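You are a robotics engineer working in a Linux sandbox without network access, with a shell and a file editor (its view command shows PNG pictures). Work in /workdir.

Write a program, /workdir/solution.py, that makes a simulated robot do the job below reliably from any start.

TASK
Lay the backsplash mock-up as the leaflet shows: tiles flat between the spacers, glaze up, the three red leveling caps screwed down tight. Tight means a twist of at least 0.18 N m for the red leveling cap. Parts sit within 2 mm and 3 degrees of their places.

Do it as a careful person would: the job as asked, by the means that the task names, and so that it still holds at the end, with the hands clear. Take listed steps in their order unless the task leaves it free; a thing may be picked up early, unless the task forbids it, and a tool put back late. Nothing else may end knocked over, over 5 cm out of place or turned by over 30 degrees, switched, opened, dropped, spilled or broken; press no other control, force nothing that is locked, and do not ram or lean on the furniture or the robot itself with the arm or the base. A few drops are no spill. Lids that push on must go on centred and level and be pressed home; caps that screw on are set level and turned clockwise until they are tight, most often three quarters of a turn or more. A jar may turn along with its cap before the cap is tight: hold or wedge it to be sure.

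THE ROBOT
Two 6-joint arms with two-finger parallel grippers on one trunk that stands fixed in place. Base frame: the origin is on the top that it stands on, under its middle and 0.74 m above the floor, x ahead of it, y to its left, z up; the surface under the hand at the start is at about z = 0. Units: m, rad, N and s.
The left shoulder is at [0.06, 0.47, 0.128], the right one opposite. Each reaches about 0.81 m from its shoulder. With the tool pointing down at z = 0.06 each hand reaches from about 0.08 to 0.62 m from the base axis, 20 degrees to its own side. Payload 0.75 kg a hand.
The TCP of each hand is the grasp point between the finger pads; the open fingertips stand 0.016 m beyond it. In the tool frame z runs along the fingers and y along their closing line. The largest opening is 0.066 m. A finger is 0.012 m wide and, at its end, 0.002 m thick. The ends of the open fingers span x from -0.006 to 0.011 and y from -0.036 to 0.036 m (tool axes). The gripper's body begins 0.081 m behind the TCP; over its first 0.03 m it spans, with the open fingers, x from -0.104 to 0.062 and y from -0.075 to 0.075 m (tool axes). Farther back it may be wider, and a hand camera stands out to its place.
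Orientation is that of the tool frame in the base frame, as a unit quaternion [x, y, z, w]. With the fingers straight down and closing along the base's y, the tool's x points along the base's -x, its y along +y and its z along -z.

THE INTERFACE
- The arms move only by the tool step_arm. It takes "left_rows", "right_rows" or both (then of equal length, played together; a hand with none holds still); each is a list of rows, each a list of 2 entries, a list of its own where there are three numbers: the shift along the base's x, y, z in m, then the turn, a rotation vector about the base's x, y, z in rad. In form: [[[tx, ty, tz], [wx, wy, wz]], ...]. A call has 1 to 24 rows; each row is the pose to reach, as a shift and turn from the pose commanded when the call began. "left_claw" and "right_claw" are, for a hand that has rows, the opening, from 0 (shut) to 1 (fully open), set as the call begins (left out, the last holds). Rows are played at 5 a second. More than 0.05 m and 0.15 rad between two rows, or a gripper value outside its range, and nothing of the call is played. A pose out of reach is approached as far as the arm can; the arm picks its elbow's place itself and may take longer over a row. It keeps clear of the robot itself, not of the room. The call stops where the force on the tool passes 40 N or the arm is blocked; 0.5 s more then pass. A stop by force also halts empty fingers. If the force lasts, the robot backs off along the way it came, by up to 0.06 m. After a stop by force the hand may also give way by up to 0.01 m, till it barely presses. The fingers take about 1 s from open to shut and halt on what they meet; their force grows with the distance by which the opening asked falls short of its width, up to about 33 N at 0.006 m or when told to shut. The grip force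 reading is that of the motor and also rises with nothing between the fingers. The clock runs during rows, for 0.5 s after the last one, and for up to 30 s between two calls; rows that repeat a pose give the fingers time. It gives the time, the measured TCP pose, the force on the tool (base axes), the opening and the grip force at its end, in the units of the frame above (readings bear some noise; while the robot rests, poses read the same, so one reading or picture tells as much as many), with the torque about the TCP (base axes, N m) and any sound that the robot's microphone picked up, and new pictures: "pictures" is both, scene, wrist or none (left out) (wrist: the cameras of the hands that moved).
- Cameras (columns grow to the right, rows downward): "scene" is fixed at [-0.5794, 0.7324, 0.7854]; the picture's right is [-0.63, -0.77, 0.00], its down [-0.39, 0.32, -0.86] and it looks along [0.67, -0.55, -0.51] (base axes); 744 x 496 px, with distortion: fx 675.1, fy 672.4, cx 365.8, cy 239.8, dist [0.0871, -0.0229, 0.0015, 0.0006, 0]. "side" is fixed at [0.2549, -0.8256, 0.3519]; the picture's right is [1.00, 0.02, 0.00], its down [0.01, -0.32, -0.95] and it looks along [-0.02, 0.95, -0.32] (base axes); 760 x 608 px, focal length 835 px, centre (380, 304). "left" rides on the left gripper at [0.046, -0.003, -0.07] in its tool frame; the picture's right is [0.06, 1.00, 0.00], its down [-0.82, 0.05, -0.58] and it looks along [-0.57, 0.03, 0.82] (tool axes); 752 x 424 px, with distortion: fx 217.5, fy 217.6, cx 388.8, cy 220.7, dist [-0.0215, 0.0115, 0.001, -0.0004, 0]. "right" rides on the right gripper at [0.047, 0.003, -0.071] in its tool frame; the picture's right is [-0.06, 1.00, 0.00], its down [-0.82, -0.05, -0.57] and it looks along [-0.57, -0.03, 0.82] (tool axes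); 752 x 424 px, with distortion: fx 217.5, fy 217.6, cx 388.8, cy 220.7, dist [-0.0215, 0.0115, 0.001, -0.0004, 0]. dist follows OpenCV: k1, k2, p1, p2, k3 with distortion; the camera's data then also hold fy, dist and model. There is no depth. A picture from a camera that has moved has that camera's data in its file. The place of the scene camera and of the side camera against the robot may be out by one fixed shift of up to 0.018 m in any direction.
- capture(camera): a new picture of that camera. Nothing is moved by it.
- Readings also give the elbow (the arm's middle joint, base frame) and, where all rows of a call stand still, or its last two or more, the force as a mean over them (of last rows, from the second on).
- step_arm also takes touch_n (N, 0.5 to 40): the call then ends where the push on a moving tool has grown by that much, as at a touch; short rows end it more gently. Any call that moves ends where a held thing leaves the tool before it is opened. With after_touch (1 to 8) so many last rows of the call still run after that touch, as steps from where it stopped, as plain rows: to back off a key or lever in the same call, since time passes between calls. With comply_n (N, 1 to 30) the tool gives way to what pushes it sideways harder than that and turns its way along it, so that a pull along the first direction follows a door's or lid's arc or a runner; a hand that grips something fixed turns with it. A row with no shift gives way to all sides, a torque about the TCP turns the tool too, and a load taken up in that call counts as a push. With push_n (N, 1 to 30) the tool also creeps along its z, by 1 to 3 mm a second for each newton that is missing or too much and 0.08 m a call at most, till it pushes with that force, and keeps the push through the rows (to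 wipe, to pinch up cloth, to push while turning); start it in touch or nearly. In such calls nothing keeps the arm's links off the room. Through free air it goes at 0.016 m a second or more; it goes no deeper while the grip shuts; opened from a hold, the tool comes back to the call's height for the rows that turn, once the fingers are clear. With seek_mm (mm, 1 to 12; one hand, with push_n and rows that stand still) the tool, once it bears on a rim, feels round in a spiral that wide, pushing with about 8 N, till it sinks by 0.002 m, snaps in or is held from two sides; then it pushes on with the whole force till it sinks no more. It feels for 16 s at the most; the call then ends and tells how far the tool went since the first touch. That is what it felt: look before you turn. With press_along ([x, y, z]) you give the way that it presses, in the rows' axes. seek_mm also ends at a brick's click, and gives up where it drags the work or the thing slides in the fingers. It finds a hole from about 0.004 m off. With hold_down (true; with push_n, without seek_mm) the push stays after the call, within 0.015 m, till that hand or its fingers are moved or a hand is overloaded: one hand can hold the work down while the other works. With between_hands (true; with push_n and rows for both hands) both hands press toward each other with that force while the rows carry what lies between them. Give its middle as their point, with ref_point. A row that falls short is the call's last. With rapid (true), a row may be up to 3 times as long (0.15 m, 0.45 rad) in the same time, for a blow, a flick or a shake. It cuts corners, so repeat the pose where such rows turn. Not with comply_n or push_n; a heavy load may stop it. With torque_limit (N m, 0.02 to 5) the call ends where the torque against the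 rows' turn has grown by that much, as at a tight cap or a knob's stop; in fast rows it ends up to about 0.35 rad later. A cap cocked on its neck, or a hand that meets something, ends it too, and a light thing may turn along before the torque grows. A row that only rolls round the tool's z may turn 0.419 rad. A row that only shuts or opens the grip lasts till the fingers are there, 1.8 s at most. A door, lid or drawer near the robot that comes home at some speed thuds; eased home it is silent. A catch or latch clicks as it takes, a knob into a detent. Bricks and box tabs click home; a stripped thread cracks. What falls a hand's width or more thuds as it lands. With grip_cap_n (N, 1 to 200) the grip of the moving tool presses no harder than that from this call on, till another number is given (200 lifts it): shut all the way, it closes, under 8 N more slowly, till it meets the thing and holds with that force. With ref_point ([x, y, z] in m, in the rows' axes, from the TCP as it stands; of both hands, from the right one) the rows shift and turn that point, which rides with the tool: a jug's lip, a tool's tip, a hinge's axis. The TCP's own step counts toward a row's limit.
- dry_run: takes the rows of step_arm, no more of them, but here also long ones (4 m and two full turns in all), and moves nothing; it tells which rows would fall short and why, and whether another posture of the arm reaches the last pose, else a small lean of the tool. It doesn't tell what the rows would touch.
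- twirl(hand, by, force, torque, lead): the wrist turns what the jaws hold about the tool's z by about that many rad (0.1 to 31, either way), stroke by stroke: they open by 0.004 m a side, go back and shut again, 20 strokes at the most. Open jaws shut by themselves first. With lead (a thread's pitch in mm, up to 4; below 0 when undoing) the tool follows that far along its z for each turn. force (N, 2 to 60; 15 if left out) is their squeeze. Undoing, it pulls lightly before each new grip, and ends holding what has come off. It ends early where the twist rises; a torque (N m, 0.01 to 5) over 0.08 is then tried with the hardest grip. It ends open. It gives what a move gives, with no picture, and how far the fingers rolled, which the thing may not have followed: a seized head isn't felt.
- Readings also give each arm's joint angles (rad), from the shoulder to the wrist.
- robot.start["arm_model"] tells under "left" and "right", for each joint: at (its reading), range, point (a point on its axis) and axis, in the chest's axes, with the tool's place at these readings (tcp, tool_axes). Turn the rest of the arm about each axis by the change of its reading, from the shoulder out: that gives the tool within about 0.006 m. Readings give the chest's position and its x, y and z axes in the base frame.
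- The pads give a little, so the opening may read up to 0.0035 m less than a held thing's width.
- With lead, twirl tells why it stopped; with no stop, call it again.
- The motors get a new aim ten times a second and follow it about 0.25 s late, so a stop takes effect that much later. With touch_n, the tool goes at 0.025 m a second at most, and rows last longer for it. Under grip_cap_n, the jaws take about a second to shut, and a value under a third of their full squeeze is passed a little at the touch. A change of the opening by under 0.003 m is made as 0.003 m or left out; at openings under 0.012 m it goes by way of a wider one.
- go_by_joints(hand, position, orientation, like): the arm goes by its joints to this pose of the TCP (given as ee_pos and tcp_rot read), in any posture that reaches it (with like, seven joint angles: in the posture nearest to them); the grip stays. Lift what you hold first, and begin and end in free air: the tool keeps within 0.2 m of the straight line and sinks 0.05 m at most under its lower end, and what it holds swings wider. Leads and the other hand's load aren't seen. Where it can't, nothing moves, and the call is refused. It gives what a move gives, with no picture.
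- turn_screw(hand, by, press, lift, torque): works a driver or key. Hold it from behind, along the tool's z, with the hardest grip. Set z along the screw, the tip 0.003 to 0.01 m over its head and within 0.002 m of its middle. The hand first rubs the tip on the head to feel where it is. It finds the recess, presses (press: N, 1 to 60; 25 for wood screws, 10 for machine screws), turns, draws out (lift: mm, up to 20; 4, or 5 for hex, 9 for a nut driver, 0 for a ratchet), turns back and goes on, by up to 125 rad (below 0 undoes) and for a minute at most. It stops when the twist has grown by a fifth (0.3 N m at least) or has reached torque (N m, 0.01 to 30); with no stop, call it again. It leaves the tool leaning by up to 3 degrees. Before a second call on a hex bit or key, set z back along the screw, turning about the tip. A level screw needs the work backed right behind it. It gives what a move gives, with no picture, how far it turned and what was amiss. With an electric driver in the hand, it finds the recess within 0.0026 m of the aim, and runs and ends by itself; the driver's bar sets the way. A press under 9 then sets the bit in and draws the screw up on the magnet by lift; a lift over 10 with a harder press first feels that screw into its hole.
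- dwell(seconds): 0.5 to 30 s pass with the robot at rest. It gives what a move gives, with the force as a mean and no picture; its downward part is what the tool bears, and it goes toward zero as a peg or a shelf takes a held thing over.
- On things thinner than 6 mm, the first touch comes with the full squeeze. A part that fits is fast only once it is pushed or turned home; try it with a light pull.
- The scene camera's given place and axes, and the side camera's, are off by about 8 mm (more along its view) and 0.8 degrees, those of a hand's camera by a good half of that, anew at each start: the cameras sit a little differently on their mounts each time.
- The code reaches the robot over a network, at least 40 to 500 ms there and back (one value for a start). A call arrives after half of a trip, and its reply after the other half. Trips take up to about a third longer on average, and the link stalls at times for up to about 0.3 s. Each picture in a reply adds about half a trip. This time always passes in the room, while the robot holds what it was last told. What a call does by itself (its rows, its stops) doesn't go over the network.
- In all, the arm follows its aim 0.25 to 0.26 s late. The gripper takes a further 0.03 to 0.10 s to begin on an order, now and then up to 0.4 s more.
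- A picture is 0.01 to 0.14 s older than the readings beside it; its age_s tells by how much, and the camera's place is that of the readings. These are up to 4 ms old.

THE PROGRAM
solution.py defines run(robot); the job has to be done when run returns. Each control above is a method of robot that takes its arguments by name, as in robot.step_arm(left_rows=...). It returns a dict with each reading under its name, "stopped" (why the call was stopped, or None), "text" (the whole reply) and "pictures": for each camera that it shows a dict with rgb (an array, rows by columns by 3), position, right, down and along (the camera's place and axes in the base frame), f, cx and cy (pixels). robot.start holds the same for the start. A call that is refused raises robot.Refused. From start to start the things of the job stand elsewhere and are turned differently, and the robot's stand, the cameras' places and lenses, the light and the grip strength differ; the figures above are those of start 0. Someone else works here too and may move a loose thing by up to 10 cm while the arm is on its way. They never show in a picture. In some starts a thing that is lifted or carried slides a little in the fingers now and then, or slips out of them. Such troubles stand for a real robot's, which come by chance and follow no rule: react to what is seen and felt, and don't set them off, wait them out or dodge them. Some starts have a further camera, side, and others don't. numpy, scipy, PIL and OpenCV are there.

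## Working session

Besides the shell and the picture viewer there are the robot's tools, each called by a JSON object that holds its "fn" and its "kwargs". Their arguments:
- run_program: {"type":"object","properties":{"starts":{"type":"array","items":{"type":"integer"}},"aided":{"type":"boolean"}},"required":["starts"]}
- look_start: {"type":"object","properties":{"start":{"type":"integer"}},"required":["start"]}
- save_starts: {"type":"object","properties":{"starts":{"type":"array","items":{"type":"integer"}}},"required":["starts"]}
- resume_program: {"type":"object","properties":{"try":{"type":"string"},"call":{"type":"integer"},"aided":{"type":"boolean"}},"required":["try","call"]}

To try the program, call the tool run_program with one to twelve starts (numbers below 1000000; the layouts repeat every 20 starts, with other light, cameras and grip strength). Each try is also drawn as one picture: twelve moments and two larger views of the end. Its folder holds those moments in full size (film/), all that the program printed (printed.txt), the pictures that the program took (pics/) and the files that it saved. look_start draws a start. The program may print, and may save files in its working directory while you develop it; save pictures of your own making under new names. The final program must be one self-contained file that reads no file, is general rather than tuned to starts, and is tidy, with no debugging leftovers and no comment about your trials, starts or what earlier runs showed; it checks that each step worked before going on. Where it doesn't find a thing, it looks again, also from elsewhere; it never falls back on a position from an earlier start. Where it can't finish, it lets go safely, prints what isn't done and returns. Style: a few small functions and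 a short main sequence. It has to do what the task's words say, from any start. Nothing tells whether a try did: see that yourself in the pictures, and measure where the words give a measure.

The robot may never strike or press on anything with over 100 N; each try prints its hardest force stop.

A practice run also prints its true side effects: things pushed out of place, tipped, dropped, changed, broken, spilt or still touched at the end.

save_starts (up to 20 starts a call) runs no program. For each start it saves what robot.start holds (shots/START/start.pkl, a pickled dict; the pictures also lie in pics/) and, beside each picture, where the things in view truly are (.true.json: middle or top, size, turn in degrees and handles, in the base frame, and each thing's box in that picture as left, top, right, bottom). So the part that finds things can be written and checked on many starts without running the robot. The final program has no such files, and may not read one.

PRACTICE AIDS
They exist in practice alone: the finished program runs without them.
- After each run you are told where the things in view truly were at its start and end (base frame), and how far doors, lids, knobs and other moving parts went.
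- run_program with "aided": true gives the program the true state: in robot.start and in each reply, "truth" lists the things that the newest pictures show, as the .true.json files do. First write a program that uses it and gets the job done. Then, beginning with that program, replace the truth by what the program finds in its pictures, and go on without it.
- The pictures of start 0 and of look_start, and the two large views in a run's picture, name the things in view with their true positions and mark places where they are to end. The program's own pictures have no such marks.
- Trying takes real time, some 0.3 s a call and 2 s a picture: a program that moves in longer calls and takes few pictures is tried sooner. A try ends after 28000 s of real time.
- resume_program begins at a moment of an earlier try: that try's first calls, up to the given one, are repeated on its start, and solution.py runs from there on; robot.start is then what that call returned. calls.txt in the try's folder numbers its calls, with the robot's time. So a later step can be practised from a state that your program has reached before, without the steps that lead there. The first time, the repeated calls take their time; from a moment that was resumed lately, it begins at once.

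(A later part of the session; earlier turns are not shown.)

View /workdir/pics/m_scene0.png

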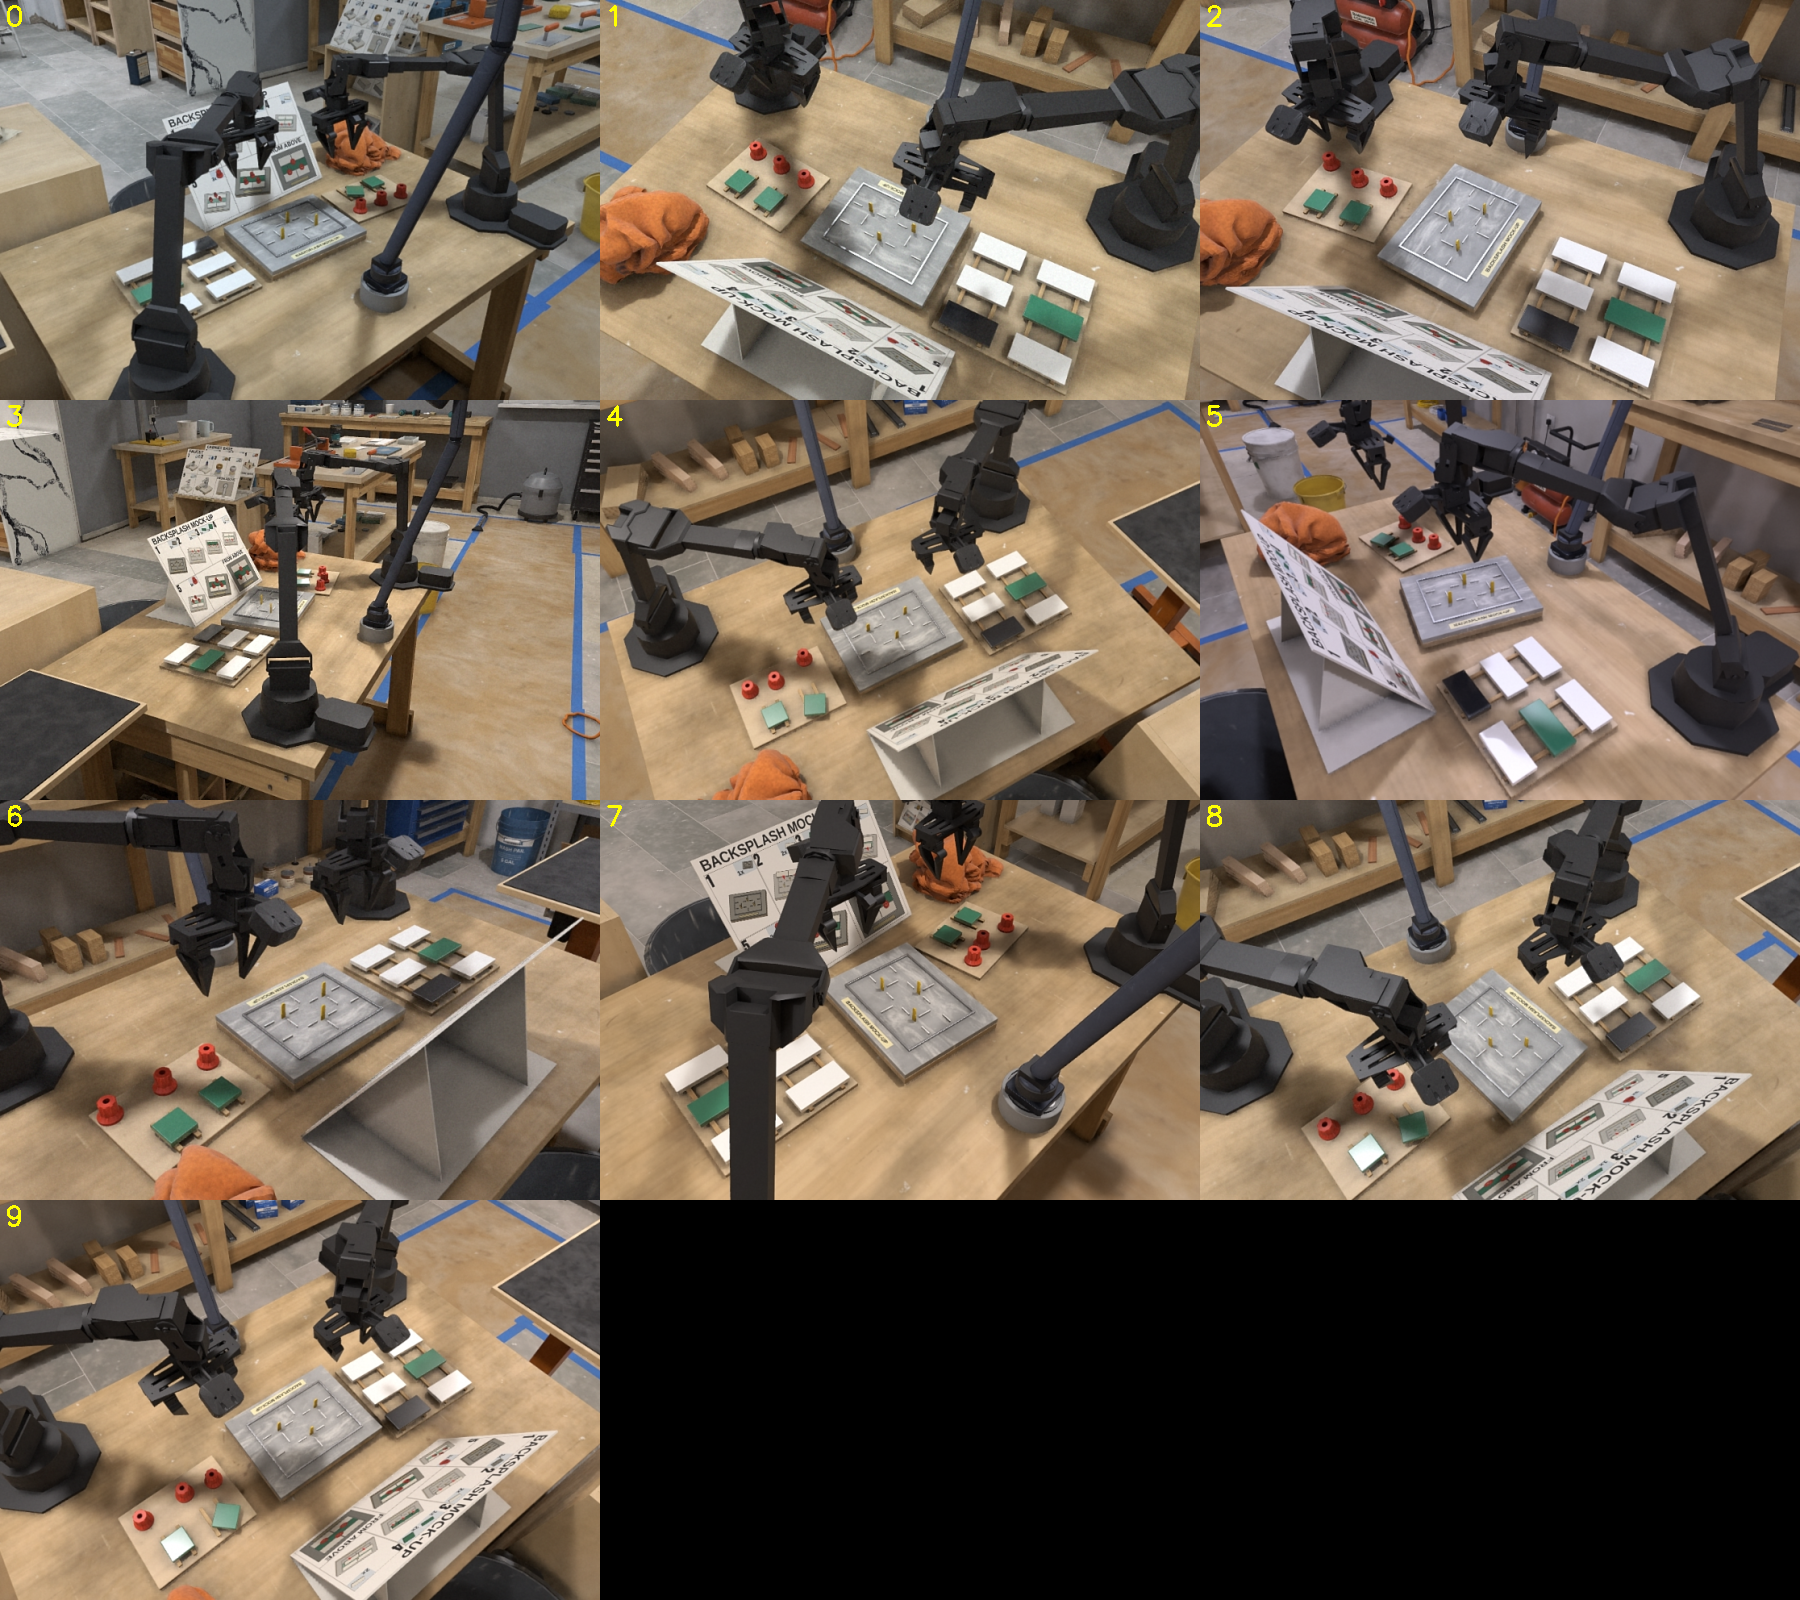

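```bash
cd /workdir; grep -E "==|half|cap|accent|shirt" tab.txt | cut -c1-90 | sed 's/\[0.0[0-9]*, 0.0[0-9]*, 0.0[0-9]*\]//; s/leveling //; s/ tile//' | awk '/==/{printf "\n%s %s:",$2,$3;next}{gsub(/ +/," ");printf "%s;",$0}' | sed 's/, 0.02[16]\]/]/g; s/ 0;/;/g'
```

```text
start 0: black accent [0.385, 0.235] -92.0; green accent [0.308, 0.37] -92.0; green half [0.337, -0.251] 140.0; green half [0.341, -0.326] -96.0; orange crew t-shirt [0.507, -0.418, 0.044] None None None; red cap [0.253, -0.346] -96.0; red cap [0.261, -0.274] -96.0; red cap [0.269, -0.203] -96.0;
start 1: black accent [0.432, 0.234] -90.0; green accent [0.35, 0.366] -90.0; green half [0.364, -0.339] -97.0; green half [0.374, -0.253] -97.0; orange crew t-shirt [0.557, -0.418, 0.044] None None None; red cap [0.276, -0.357] -97.0; red cap [0.284, -0.286] -97.0; red cap [0.293, -0.215] -97.0;
start 2: black accent [0.439, 0.229] -91.0; green accent [0.359, 0.361] -91.0; green half [0.376, -0.229] -86.0; green half [0.382, -0.315] -86.0; orange crew t-shirt [0.557, -0.418, 0.044] None None None; red cap [0.28, -0.364] 78.0; red cap [0.289, -0.206] -86.0; red cap [0.294, -0.278] -86.0;
start 3: black accent [0.432, 0.234] -90.0; green accent [0.35, 0.366] -90.0; green half [0.349, -0.238] 118.0; green half [0.385, -0.331] -79.0; orange crew t-shirt [0.557, -0.418, 0.044] None None None; red cap [0.278, -0.235] -79.0; red cap [0.293, -0.305] -79.0; red cap [0.324, -0.361] -15.0;
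start 4: black accent [0.441, 0.241] -88.0; green accent [0.355, 0.371] -88.0; green half [0.38, -0.323] -90.0; green half [0.4, -0.236] -113.0; orange crew t-shirt [0.557, -0.418, 0.044] None None None; red cap [0.277, -0.212] -153.0; red cap [0.295, -0.352] -90.0; red cap [0.302, -0.292] -47.0;
start 5: black accent [0.44, 0.235] -90.0; green accent [0.358, 0.366] -90.0; green half [0.352, -0.262] -80.0; green half [0.376, -0.335] -151.0; orange crew t-shirt [0.557, -0.418, 0.044] None None None; red cap [0.263, -0.249] -80.0; red cap [0.286, -0.302] 159.0; red cap [0.289, -0.39] -80.0;
start 6: black accent [0.432, 0.234] -90.0; green accent [0.35, 0.366] -90.0; green half [0.368, -0.25] -85.0; green half [0.376, -0.336] -85.0; orange crew t-shirt [0.557, -0.417, 0.044] None None None; red cap [0.283, -0.39] -138.0; red cap [0.287, -0.301] -85.0; red cap [0.288, -0.218] -74.0;
start 7: black accent [0.428, 0.226] -93.0; green accent [0.353, 0.362] -93.0; green half [0.384, -0.225] -81.0; green half [0.397, -0.31] -81.0; orange crew t-shirt [0.557, -0.418, 0.044] None None None; red cap [0.296, -0.21] -81.0; red cap [0.317, -0.265] 4.0; red cap [0.318, -0.352] -81.0;
start 8: black accent [0.441, 0.242] -87.0; green accent [0.351, 0.369] -87.0; green half [0.376, -0.321] -81.0; green half [0.379, -0.231] -105.0; orange crew t-shirt [0.557, -0.418, 0.044] None None None; red cap [0.274, -0.22] -81.0; red cap [0.285, -0.292] -81.0; red cap [0.297, -0.363] -81.0;
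start 9: black accent [0.44, 0.234] -92.0; green accent [0.364, 0.37] -92.0; green half [0.385, -0.33] -88.0; green half [0.396, -0.229] 136.0; orange crew t-shirt [0.557, -0.418, 0.044] None None None; red cap [0.3, -0.271] -113.0; red cap [0.301, -0.362] -88.0; red cap [0.31, -0.208] -86.0;
start 10: black accent [0.432, 0.234] -90.0; green accent [0.35, 0.366] -90.0; green half [0.391, -0.307] -81.0; green half [0.392, -0.232] 15.0; orange crew t-shirt [0.557, -0.418, 0.044] None None None; red cap [0.29, -0.206] -81.0; red cap [0.301, -0.277] -81.0; red cap [0.311, -0.348] -81.0;
start 11: black accent [0.432, 0.234] -90.0; green accent [0.35, 0.366] -90.0; green half [0.377, -0.334] -91.0; green half [0.382, -0.267] 82.0; orange crew t-shirt [0.557, -0.418, 0.044] None None None; red cap [0.292, -0.362] -91.0; red cap [0.293, -0.29] -91.0; red cap [0.295, -0.218] -91.0;
start 12: black accent [0.435, 0.233] -88.0; green accent [0.349, 0.363] -88.0; green half [0.368, -0.237] -88.0; green half [0.371, -0.323] -88.0; orange crew t-shirt [0.557, -0.418, 0.044] None None None; red cap [0.283, -0.21] -88.0; red cap [0.285, -0.282] -88.0; red cap [0.286, -0.354] -88.0;
start 13: black accent [0.432, 0.234] -90.0; green accent [0.35, 0.366] -90.0; green half [0.39, -0.228] 85.0; green half [0.395, -0.328] -94.0; orange crew t-shirt [0.557, -0.418, 0.044] None None None; red cap [0.309, -0.37] 166.0; red cap [0.313, -0.279] -94.0; red cap [0.318, -0.207] -94.0;
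start 14: black accent [0.408, 0.272] -98.0; green accent [0.346, 0.414] -98.0; green half [0.383, -0.178] -86.0; green half [0.388, -0.263] -86.0; orange crew t-shirt [0.557, -0.368, 0.044] None None None; red cap [0.294, -0.233] -69.0; red cap [0.296, -0.154] -86.0; red cap [0.305, -0.298] -86.0;
start 15: black accent [0.432, 0.234] -90.0; green accent [0.35, 0.366] -90.0; green half [0.381, -0.25] -94.0; green half [0.382, -0.33] -5.0; orange crew t-shirt [0.557, -0.418, 0.044] None None None; red cap [0.288, -0.359] -94.0; red cap [0.293, -0.287] -94.0; red cap [0.298, -0.215] -94.0;
start 16: black accent [0.408, 0.217] -99.0; green accent [0.348, 0.36] -99.0; green half [0.361, -0.31] -108.0; green half [0.39, -0.244] -6.0; orange crew t-shirt [0.557, -0.418, 0.044] None None None; red cap [0.272, -0.312] -108.0; red cap [0.293, -0.243] -108.0; red cap [0.333, -0.181] 173.0;
start 17: black accent [0.433, 0.194] -87.0; green accent [0.344, 0.321] -87.0; green half [0.379, -0.362] -62.0; green half [0.39, -0.291] -92.0; orange crew t-shirt [0.557, -0.468, 0.044] None None None; red cap [0.289, -0.341] 48.0; red cap [0.301, -0.403] -92.0; red cap [0.306, -0.259] -92.0;
start 18: black accent [0.42, 0.229] -96.0; green accent [0.354, 0.369] -96.0; green half [0.39, -0.336] -92.0; green half [0.393, -0.25] -92.0; orange crew t-shirt [0.557, -0.418, 0.044] None None None; red cap [0.301, -0.199] -139.0; red cap [0.303, -0.378] -69.0; red cap [0.313, -0.276] 29.0;
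start 19: black accent [0.427, 0.187] -90.0; green accent [0.345, 0.319] -90.0; green half [0.385, -0.289] -89.0; green half [0.386, -0.375] -89.0; orange crew t-shirt [0.557, -0.468, 0.044] None None None; red cap [0.301, -0.334] -89.0; red cap [0.308, -0.425] 7.0; red cap [0.316, -0.248] -123.0;
```

View /workdir/pics/m_side0.png

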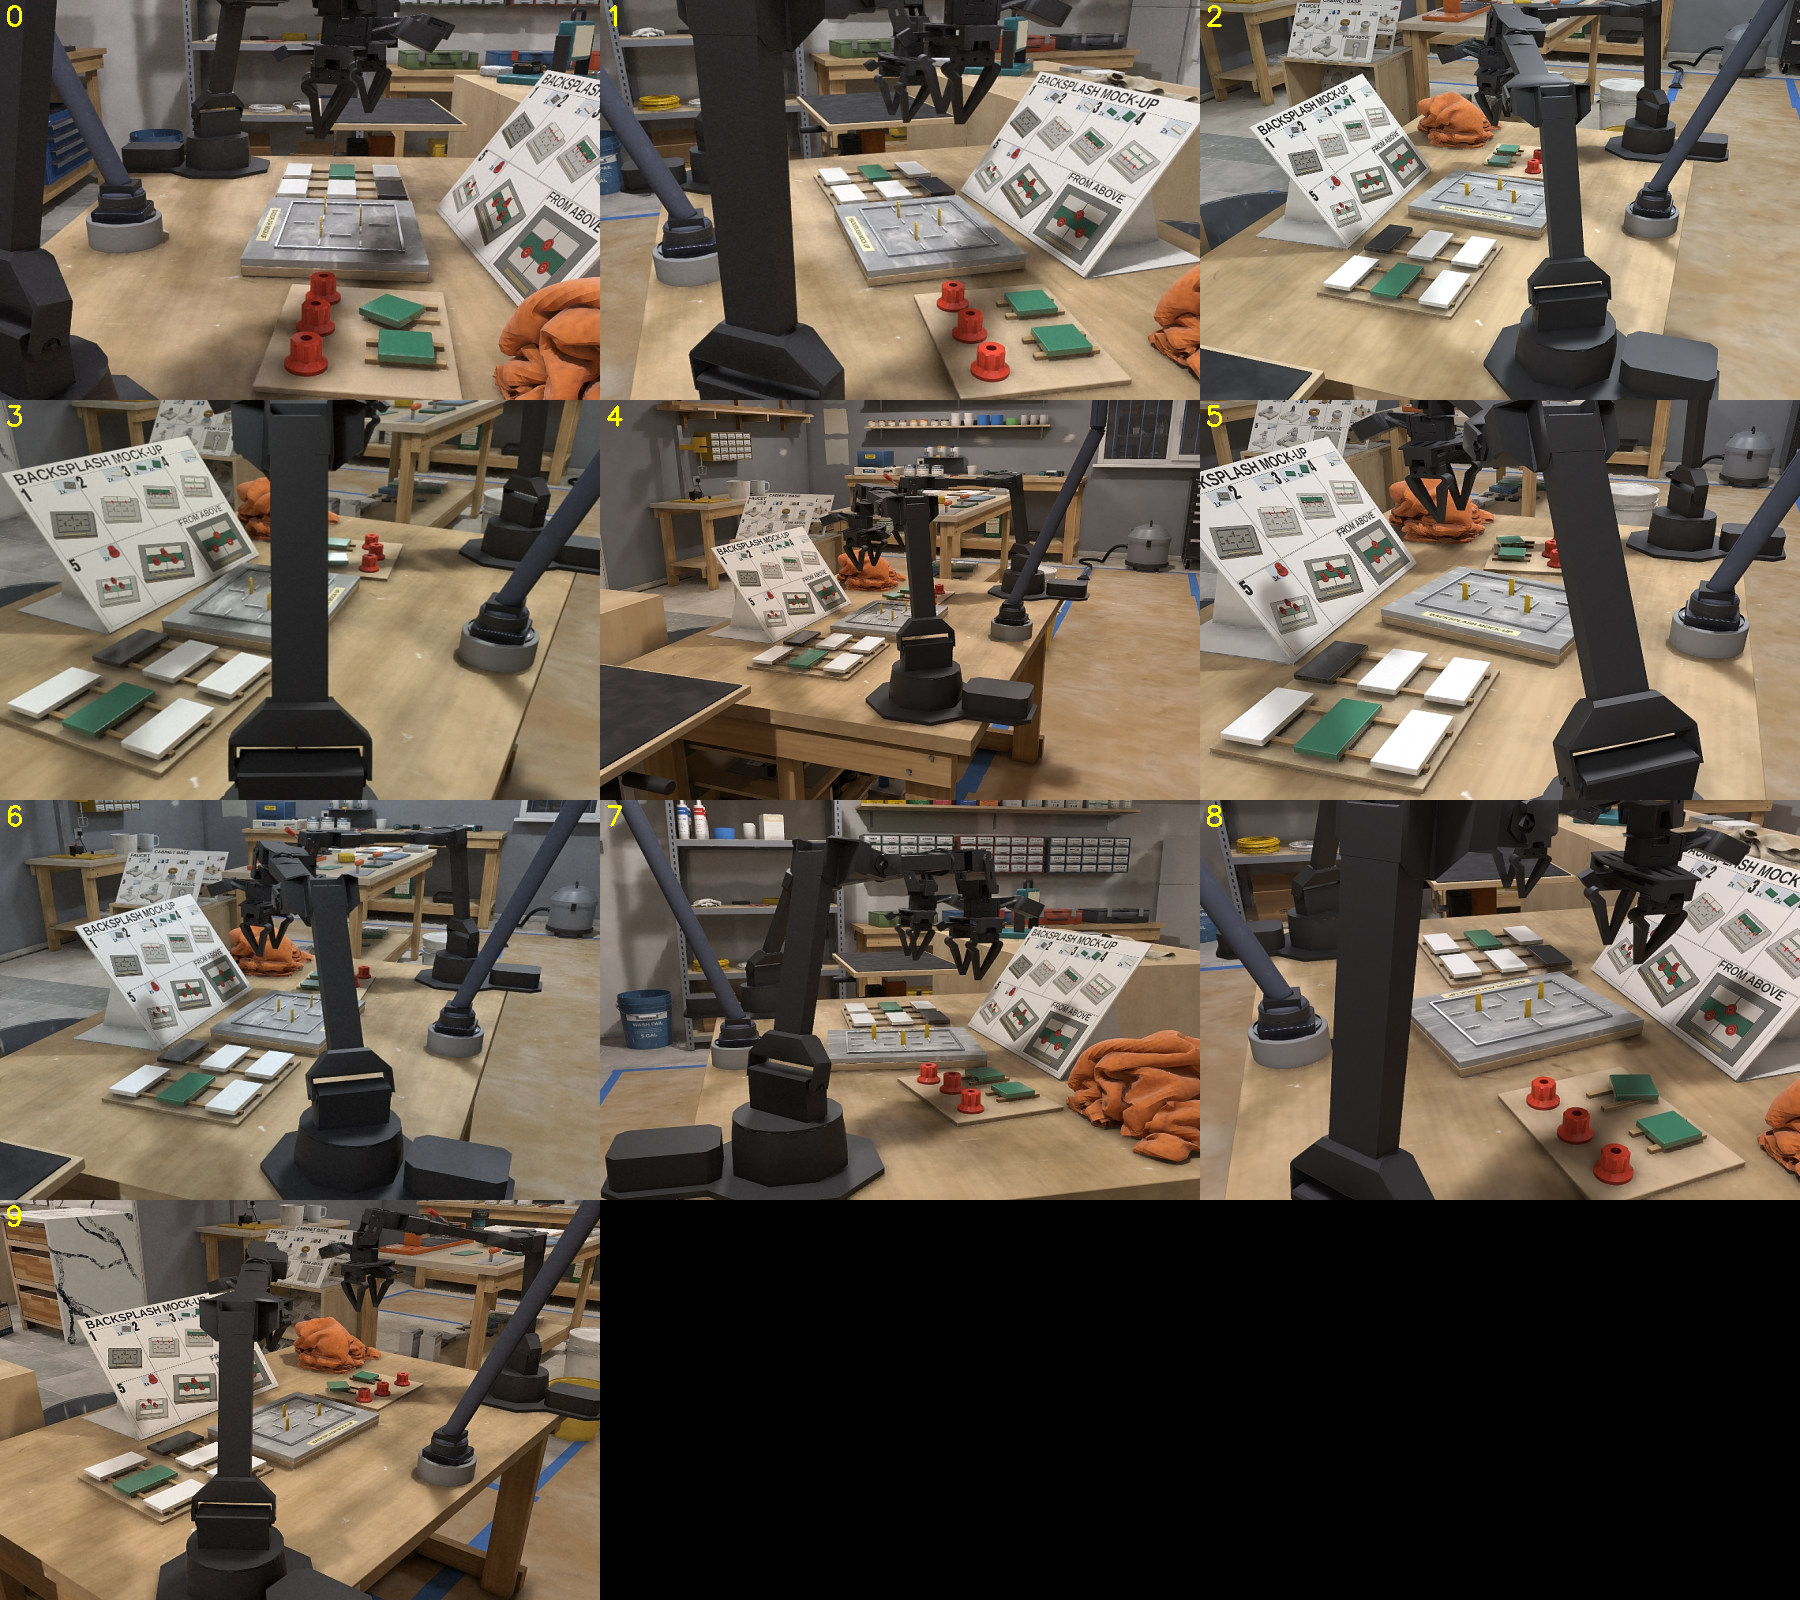

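```bash
mkdir -p /workdir/dev; cd /workdir; cat > dev/base.py <<'E'
import pickle, time
import numpy as np, cv2
from scipy.spatial.transform import Rotation as Rot
LOG=[]
def down(yaw=0.0, pitch=0.0):
    return Rot.from_euler('z',yaw).as_matrix()@Rot.from_euler('y',pitch).as_matrix()@np.diag([-1.,1,-1])
class Arm:
    def __init__(s,robot,side):
        s.robot=robot; s.side=side; s.r=robot.start
    @property
    def p(s): return np.array(s.r[s.side+'_ee_pos'])
    @property
    def R(s): return Rot.from_quat(s.r[s.side+'_tcp_rot']).as_matrix()
    @property
    def f(s): return np.array(s.r[s.side+'_contact_force'])
    def step(s,d=(0,0,0),w=(0,0,0),claw=None,v=0.04,vw=0.14,hold=0,tag='',**kw):
        d=np.array(d,float);w=np.array(w,float)
        n=int(max(1,np.ceil(np.linalg.norm(d)/v),np.ceil(np.linalg.norm(w)/vw)))
        k=int(np.ceil(n/(24-hold))); n=int(np.ceil(n/k))
        for j in range(k):
            rows=[[list(d/k*(i+1)/n),list(w/k*(i+1)/n)] for i in range(n)]
            rows+=[rows[-1]]*hold
            a={s.side+'_rows':rows}
            if claw is not None: a[s.side+'_claw']=claw
            s.r=s.robot.step_arm(**a,**kw)
        s.show(tag)
        return s.r
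    def show(s,tag=''):
        r=s.r
        print(tag,s.side,'t',r['t'],'p',r[s.side+'_ee_pos'],'q',r[s.side+'_tcp_rot'],'F',r[s.side+'_contact_force'],'M',r[s.side+'_moment'],'op',r[s.side+'_opening'],r[s.side+'_grip_force'],r['stopped'])
    def go(s,p,R=None,n=1,**kw):
        for i in range(n):
            w=Rot.from_matrix(R@s.R.T).as_rotvec() if R is not None else np.zeros(3)
            s.step(np.array(p)-s.p,w,**kw)
    def snap(s,tag='',cam=None):
        r=s.robot.capture(camera=cam or s.side)
        LOG.append(dict(tag=tag,side=s.side,cap=r,state={k:v for k,v in s.r.items() if k!='pictures'}))
        return r
def save():
    pickle.dump(LOG,open('log.pkl','wb'))
E
cat > dev/e1.py <<'E'
def run(robot):
    L=Arm(robot,'left');R=Arm(robot,'right')
    R.go([0.25,-0.33,0.2],down(),n=2)
    r=R.snap('smallcarrier'); print(r.keys(), r['text'])
    L.go([0.36,0.06,0.22],down(0,-0.5),n=2); L.snap('leaf')
    L.go([0.47,0.08,0.27],down(0,-0.6),n=2); L.snap('leaf')
    L.go([0.47,-0.05,0.27],down(0,-0.6),n=2); L.snap('leaf')
    L.go([0.43,-0.05,0.16],down(0,-0.6),n=2); L.snap('leaf')
    L.go([0.43,0.08,0.16],down(0,-0.6),n=2); L.snap('leaf')
    L.go([0.33,0.01,0.16],down(0,0),n=2); L.snap('board')
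    L.go([0.33,0.01,0.12],down(0,0),n=2); L.snap('board')
    L.go([0.33,0.01,0.09],down(0,0),n=2); L.snap('board')
    L.go([0.36,0.01,0.09],down(0,0),n=2); L.snap('board')
    L.go([0.30,0.01,0.09],down(0,0),n=2); L.snap('board')
    L.go([0.33,0.01,0.12],down(0,0.4),n=2); L.snap('board')
    L.go([0.33,0.01,0.12],down(0,0),n=2,claw=0.73); L.snap('board')
    L.go([0.33,0.01,0.12],down(0,0),n=2,claw=0.0); L.snap('board')
    L.go([0.35,0.3,0.15],down(0,0),n=2,claw=1); L.snap('wide')
    L.go([0.35,0.234,0.06],down(np.pi/2,0),n=2); L.snap('wide')
    R.go([0.33,-0.29,0.12],down(),n=2);R.snap('small')
    R.go([0.284,-0.286,0.075],down(),n=2);R.snap('small')
    print(R.r['text'])
    save()
E
cat dev/base.py dev/e1.py > solution.py
```

```text
(no output)
```

{"fn": "run_program", "kwargs": {"starts": [1], "aided": true}}

```text
start 1: the program ran to its end; ended at 58 s after 54 calls; force stops 0; side effects: none; picture: runs/003_start1/film.png
truly, at the start (base frame, m): tile backer board middle [0.329, 0.011, 0.032], turned -93.0 degrees; white field tile middle [0.268, 0.366, 0.021], turned -90.0 degrees; white field tile middle [0.268, 0.234, 0.021], turned -90.0 degrees; white field tile middle [0.35, 0.234, 0.021], turned -90.0 degrees; white field tile middle [0.432, 0.366, 0.021], turned -90.0 degrees; green accent tile middle [0.35, 0.366, 0.021], turned -90.0 degrees; green half tile middle [0.374, -0.253, 0.021], turned -97.0 degrees; green half tile middle [0.364, -0.339, 0.021], turned -97.0 degrees; red leveling cap middle [0.293, -0.215, 0.026], turned -97.0 degrees; red leveling cap middle [0.284, -0.286, 0.026], turned -97.0 degrees; red leveling cap middle [0.276, -0.357, 0.026], turned -97.0 degrees; black accent tile middle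 [0.432, 0.234, 0.021], turned -90.0 degrees; wide tile carrier middle [0.35, 0.3, 0.008], turned -90.0 degrees; tile leaflet middle [0.583, 0.024, 0.133], turned -90.0 degrees; small tile carrier middle [0.329, -0.291, 0.008], turned -97.0 degrees; orange crew t-shirt middle [0.557, -0.418, 0.044], its own corners (two of the hem, then the upper outer ends) [[0.463, -0.425, 0.003], [0.567, -0.399, 0.002], [0.476, -0.546, 0.012], [0.488, -0.358, 0.001]], the middle of its top edge [0.667, -0.449, 0.005], 12% lying open
truly, at the end (base frame, m): tile backer board middle [0.329, 0.011, 0.032], turned -93.0 degrees; white field tile middle [0.268, 0.366, 0.021], turned -90.0 degrees; white field tile middle [0.268, 0.234, 0.021], turned -90.0 degrees; white field tile middle [0.35, 0.234, 0.021], turned -90.0 degrees; white field tile middle [0.432, 0.366, 0.021], turned -90.0 degrees; green accent tile middle [0.35, 0.366, 0.021], turned -90.0 degrees; green half tile middle [0.374, -0.253, 0.021], turned -97.0 degrees; green half tile middle [0.364, -0.339, 0.021], turned -97.0 degrees; red leveling cap middle [0.293, -0.215, 0.026], turned -97.0 degrees; red leveling cap middle [0.284, -0.286, 0.026], turned -97.0 degrees; red leveling cap middle [0.276, -0.357, 0.026], turned -97.0 degrees; small tile carrier middle [0.329, -0.291, 0.008], turned -97.0 degrees; wide tile carrier middle [0.35, 0.3, 0.008], turned -90.0 degrees; black accent tile middle [0.432, 0.234, 0.021], turned -90.0 degrees; orange crew t-shirt middle [0.557, -0.418, 0.044], its own corners (two of the hem, then the upper outer ends) [[0.463, -0.425, 0.003], [0.567, -0.399, 0.002], [0.476, -0.546, 0.012], [0.488, -0.358, 0.001]], the middle of its top edge [0.667, -0.449, 0.005], 12% lying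 open; tile leaflet middle [0.583, 0.024, 0.133], turned -90.0 degrees
1, -0.05, 0.04] op 0.066 0.1 None
 left t 36.1 p [0.329, 0.0091, 0.1203] q [0.001, 0.98, 0.0, -0.2] F [1.3, 0.1, 1.0] M [0.1, 0.02, -0.03] op 0.066 0.1 None
 left t 38.2 p [0.3279, 0.0092, 0.1089] q [0.008, 1.0, 0.01, -0.01] F [6.2, -9.9, 1.7] M [0.08, 0.1, -0.03] op 0.048 0.2 None
 left t 39.2 p [0.3302, 0.0098, 0.1201] q [-0.002, 1.0, -0.002, 0.004] F [5.5, -9.3, 1.5] M [0.09, 0.13, -0.01] op 0.048 0.0 None
 left t 41.3 p [0.3298, 0.0108, 0.1205] q [-0.002, 1.0, 0.001, 0.002] F [1.0, -2.2, -0.3] M [-0.02, -0.08, -0.02] op 0.0 22.1 None
 left t 42.3 p [0.3298, 0.0106, 0.1222] q [0.003, 1.0, -0.002, -0.002] F [-2.6, 3.2, -2.7] M [-0.1, -0.1, 0.0] op 0.0 22.3 None
 left t 45.3 p [0.3531, 0.2974, 0.1585] q [0.0, 1.0, -0.006, -0.002] F [4.9, -3.2, 0.2] M [0.1, 0.1, -0.06] op 0.0655 0.1 None
 left t 46.3 p [0.3486, 0.2999, 0.152] q [0.0, 1.0, -0.007, -0.002] F [4.1, -1.6, 0.5] M [0.01, 0.13, -0.03] op 0.0655 0.1 None
 left t 50.0 p [0.346, 0.24, 0.063] q [0.708, -0.706, -0.018, -0.01] F [-2.2, 3.0, 0.1] M [0.14, 0.07, -0.05] op 0.0655 0.0 None
 left t 51.1 p [0.3494, 0.2322, 0.0601] q [0.708, -0.707, -0.001, -0.001] F [-3.3, 2.6, -0.3] M [0.14, 0.05, -0.04] op 0.0655 0.1 None
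 right t 53.0 p [0.3218, -0.2939, 0.1192] q [0.001, 1.0, 0.0, -0.004] F [-3.5, -1.2, -1.2] M [-0.05, 0.19, -0.04] op 0.066 0.1 None
 right t 54.1 p [0.3322, -0.2884, 0.1199] q [-0.002, 1.0, 0.003, 0.0] F [-4.3, -1.7, -0.2] M [-0.02, 0.08, -0.03] op 0.066 0.1 None
 right t 55.9 p [0.2891, -0.2847, 0.0739] q [-0.002, 1.0, -0.004, 0.001] F [3.8, 3.7, -0.4] M [-0.08, 0.12, 0.02] op 0.066 0.0 None
 right t 57.0 p [0.2841, -0.2866, 0.0746] q [-0.001, 1.0, -0.002, 0.003] F [3.9, 2.8, -0.8] M [-0.12, 0.07, 0.04] op 0.066 0.0 None
t: 57.0
left_ee_pos: [0.3502, 0.2315, 0.06]
left_tcp_rot: [0.708, -0.706, 0.0, -0.001]
left_contact_force: [-2.5, 1.3, 0.8]
left_moment: [0.09, 0.05, -0.01]
left_opening: 0.0655
left_grip_force: 0.2
left_joint angles: [0.689, 0.194, 0.0, 1.904, -0.002, 1.044, 2.264]
left_elbow: [0.1502, 0.396, 0.4109]
right_ee_pos: [0.2841, -0.2866, 0.0746]
right_tcp_rot: [-0.001, 1.0, -0.002, 0.003]
right_contact_force: [3.9, 2.8, -0.8]
right_moment: [-0.12, 0.07, 0.04]
right_opening: 0.066
right_grip_force: 0.0
right_joint angles: [0.691, -0.086, 0.0, 2.21, -0.009, 1.014, 0.693]
right_elbow: [0.0861, -0.448, 0.4321]
right joints allow a turn about the tool's z of: [2.269, -3.665]
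chest position: [-0.0001, -0.0001, 0.1279]
chest axes: [[1.0, 0.0, 0.0], [0.0, 1.0, 0.0], [0.0, 0.0, 1.0]]
```

```bash
cd /workdir; ls runs/003_start1 runs/003_start1/pics | head -60; head -30 runs/003_start1/printed.txt | cut -c1-220; cat > dev/mont.py <<'E'
import sys,cv2,numpy as np,glob
def mont(ims,out,cols=2,scale=1,labels=None):
    o=[]
    for i,im in enumerate(ims):
        if isinstance(im,str): 
            lab=im.split('/')[-1]; im=cv2.imread(im)
        else: lab=str(i)
        if labels: lab=labels[i]
        im=cv2.resize(im,None,fx=scale,fy=scale,interpolation=cv2.INTER_CUBIC if scale>1 else cv2.INTER_AREA).copy()
        cv2.putText(im,lab,(4,16),0,0.5,(0,0,0),3);cv2.putText(im,lab,(4,16),0,0.5,(0,255,255),1); o.append(im)
    h=max(i.shape[0] for i in o);w=max(i.shape[1] for i in o)
    o=[np.pad(i,((0,h-i.shape[0]),(0,w-i.shape[1]),(0,0))) for i in o]
    while len(o)%cols:o.append(o[0]*0)
    cv2.imwrite(out,np.vstack([np.hstack(o[i:i+cols]) for i in range(0,len(o),cols)]))
if __name__=='__main__':
    mont(sys.argv[4:],sys.argv[1],int(sys.argv[2]),float(sys.argv[3]))
E
```

```text
runs/003_start1:
calls.txt
film
film.png
log.pkl
pics
printed.txt
solution.py

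runs/003_start1/pics:
000_left.json
000_left.png
000_right.json
000_right.png
000_scene.json
000_scene.png
000_side.json
000_side.png
003_right.json
003_right.png
007_left.json
007_left.png
010_left.json
010_left.png
014_left.json
014_left.png
017_left.json
017_left.png
021_left.json
021_left.png
024_left.json
024_left.png
028_left.json
028_left.png
031_left.json
031_left.png
035_left.json
035_left.png
038_left.json
038_left.png
042_left.json
042_left.png
045_left.json
045_left.png
049_left.json
049_left.png
053_left.json
053_left.png
056_left.json
056_left.png
060_right.json
060_right.png
064_right.json
064_right.png
 right t 1.8 p [0.2496, -0.3303, 0.2031] q [0.001, 1.0, -0.002, -0.003] F [3.5, 1.9, 1.7] M [-0.1, 0.11, -0.04] op 0.066 0.1 None
 right t 2.8 p [0.2503, -0.3314, 0.1994] q [0.001, 1.0, 0.003, 0.001] F [3.3, 1.7, 2.7] M [-0.14, 0.09, -0.01] op 0.066 0.1 None
dict_keys(['stopped', 'text', 'taken', 'truth', 'pictures']) taken
 left t 5.0 p [0.3576, 0.0614, 0.2247] q [0.002, 0.969, -0.007, 0.246] F [-0.9, -1.0, 2.4] M [0.09, 0.12, 0.04] op 0.066 0.0 None
 left t 6.0 p [0.3598, 0.0614, 0.2156] q [0.002, 0.97, 0.004, 0.244] F [-3.1, 4.6, -1.9] M [-0.04, 0.05, -0.01] op 0.066 0.0 None
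 left t 8.2 p [0.4691, 0.0783, 0.269] q [0.0, 0.954, 0.001, 0.298] F [-4.3, 6.2, -3.7] M [-0.12, -0.05, -0.04] op 0.066 0.2 None
 left t 9.2 p [0.4708, 0.0784, 0.2705] q [0.0, 0.955, 0.001, 0.297] F [-6.4, 8.3, -4.1] M [-0.05, -0.13, -0.03] op 0.066 0.1 None
 left t 11.3 p [0.4707, 0.0411, 0.2697] q [0.001, 0.956, -0.001, 0.295] F [-1.8, 3.6, -1.7] M [-0.12, -0.01, -0.12] op 0.066 0.0 None
 left t 12.4 p [0.4714, 0.0405, 0.2693] q [0.001, 0.955, -0.002, 0.296] F [-1.7, 3.1, 1.2] M [-0.11, -0.02, -0.08] op 0.066 0.1 None
 left t 14.5 p [0.4389, -0.0251, 0.1848] q [0.003, 0.956, 0.003, 0.293] F [-1.9, 3.0, 0.4] M [0.02, 0.14, 0.03] op 0.066 0.1 None
 left t 15.5 p [0.437, -0.0301, 0.1759] q [0.001, 0.956, 0.003, 0.294] F [-0.9, 2.4, 1.6] M [0.08, 0.1, 0.05] op 0.066 0.0 None
 left t 17.8 p [0.429, 0.0783, 0.1517] q [-0.001, 0.956, 0.003, 0.293] F [4.5, -6.8, 0.7] M [0.04, 0.11, 0.03] op 0.066 0.0 None
 left t 18.8 p [0.428, 0.0794, 0.1567] q [0.004, 0.956, 0.002, 0.295] F [0.9, -2.0, -2.5] M [-0.1, -0.04, -0.1] op 0.066 0.1 None
 left t 21.2 p [0.3324, 0.014, 0.1746] q [-0.01, 1.0, -0.003, 0.012] F [-4.9, 8.7, -3.4] M [-0.03, -0.09, 0.01] op 0.066 0.1 None
 left t 22.2 p [0.3302, 0.0085, 0.1627] q [-0.003, 1.0, -0.004, -0.001] F [-1.2, 1.7, 0.9] M [0.07, -0.05, 0.04] op 0.066 0.0 None
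 left t 24.0 p [0.3295, 0.0094, 0.112] q [-0.002, 1.0, 0.004, -0.007] F [4.2, -6.3, 0.4] M [0.12, 0.05, 0.05] op 0.066 0.1 None
 left t 25.0 p [0.3303, 0.0104, 0.1121] q [0.002, 1.0, 0.005, -0.003] F [6.6, -9.2, 1.1] M [0.07, 0.09, 0.05] op 0.066 0.0 None
 left t 26.6 p [0.3298, 0.0111, 0.0904] q [0.001, 1.0, 0.003, 0.001] F [4.6, -9.8, -0.2] M [0.03, 0.1, 0.01] op 0.066 0.0 None
 left t 27.6 p [0.3299, 0.0108, 0.0908] q [0.001, 1.0, 0.002, 0.002] F [2.8, -4.3, -0.8] M [0.07, -0.06, -0.03] op 0.066 0.1 None
 left t 29.1 p [0.3597, 0.0101, 0.1001] q [-0.002, 1.0, -0.01, 0.004] F [-4.7, 8.8, -1.9] M [-0.07, -0.07, 0.03] op 0.066 0.0 None
 left t 30.2 p [0.3599, 0.0093, 0.0904] q [0.0, 1.0, -0.003, -0.002] F [-5.1, 9.2, -1.1] M [-0.07, -0.05, 0.0] op 0.066 0.1 None
 left t 31.9 p [0.2987, 0.0076, 0.0811] q [0.003, 1.0, 0.008, -0.004] F [3.9, -8.6, -0.1] M [0.05, 0.09, 0.0] op 0.066 0.2 None
 left t 32.9 p [0.2999, 0.0093, 0.0882] q [0.002, 1.0, 0.003, 0.001] F [4.2, -7.8, -0.1] M [-0.01, 0.04, -0.02] op 0.066 0.1 None
 left t 34.9 p [0.3343, 0.0123, 0.1304] q [-0.012, 0.982, -0.008, -0.191] F [-5.4, 7.0, -1.9] M [0.01, -0.05, 0.04] op 0.066 0.1 None
 left t 36.1 p [0.329, 0.0091, 0.1203] q [0.001, 0.98, 0.0, -0.2] F [1.3, 0.1, 1.0] M [0.1, 0.02, -0.03] op 0.066 0.1 None
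 left t 38.2 p [0.3279, 0.0092, 0.1089] q [0.008, 1.0, 0.01, -0.01] F [6.2, -9.9, 1.7] M [0.08, 0.1, -0.03] op 0.048 0.2 None
 left t 39.2 p [0.3302, 0.0098, 0.1201] q [-0.002, 1.0, -0.002, 0.004] F [5.5, -9.3, 1.5] M [0.09, 0.13, -0.01] op 0.048 0.0 None
 left t 41.3 p [0.3298, 0.0108, 0.1205] q [-0.002, 1.0, 0.001, 0.002] F [1.0, -2.2, -0.3] M [-0.02, -0.08, -0.02] op 0.0 22.1 None
 left t 42.3 p [0.3298, 0.0106, 0.1222] q [0.003, 1.0, -0.002, -0.002] F [-2.6, 3.2, -2.7] M [-0.1, -0.1, 0.0] op 0.0 22.3 None
 left t 45.3 p [0.3531, 0.2974, 0.1585] q [0.0, 1.0, -0.006, -0.002] F [4.9, -3.2, 0.2] M [0.1, 0.1, -0.06] op 0.0655 0.1 None
```

```bash
cd /workdir; P=runs/003_start1/pics; python3 - <<'E'
import sys; sys.path.insert(0,'dev')
from mont import *
P='runs/003_start1/pics/'
mont([cv2.imread(P+f)[::-1,::-1] for f in ['007_left.png','010_left.png','017_left.png','021_left.png']],'pics/a.png',2,1.3)
E
python3 dev/mont.py pics/b.png 2 1.2 $P/024_left.png $P/028_left.png $P/031_left.png $P/035_left.png $P/038_left.png $P/045_left.png
```

```text
(no output)
```

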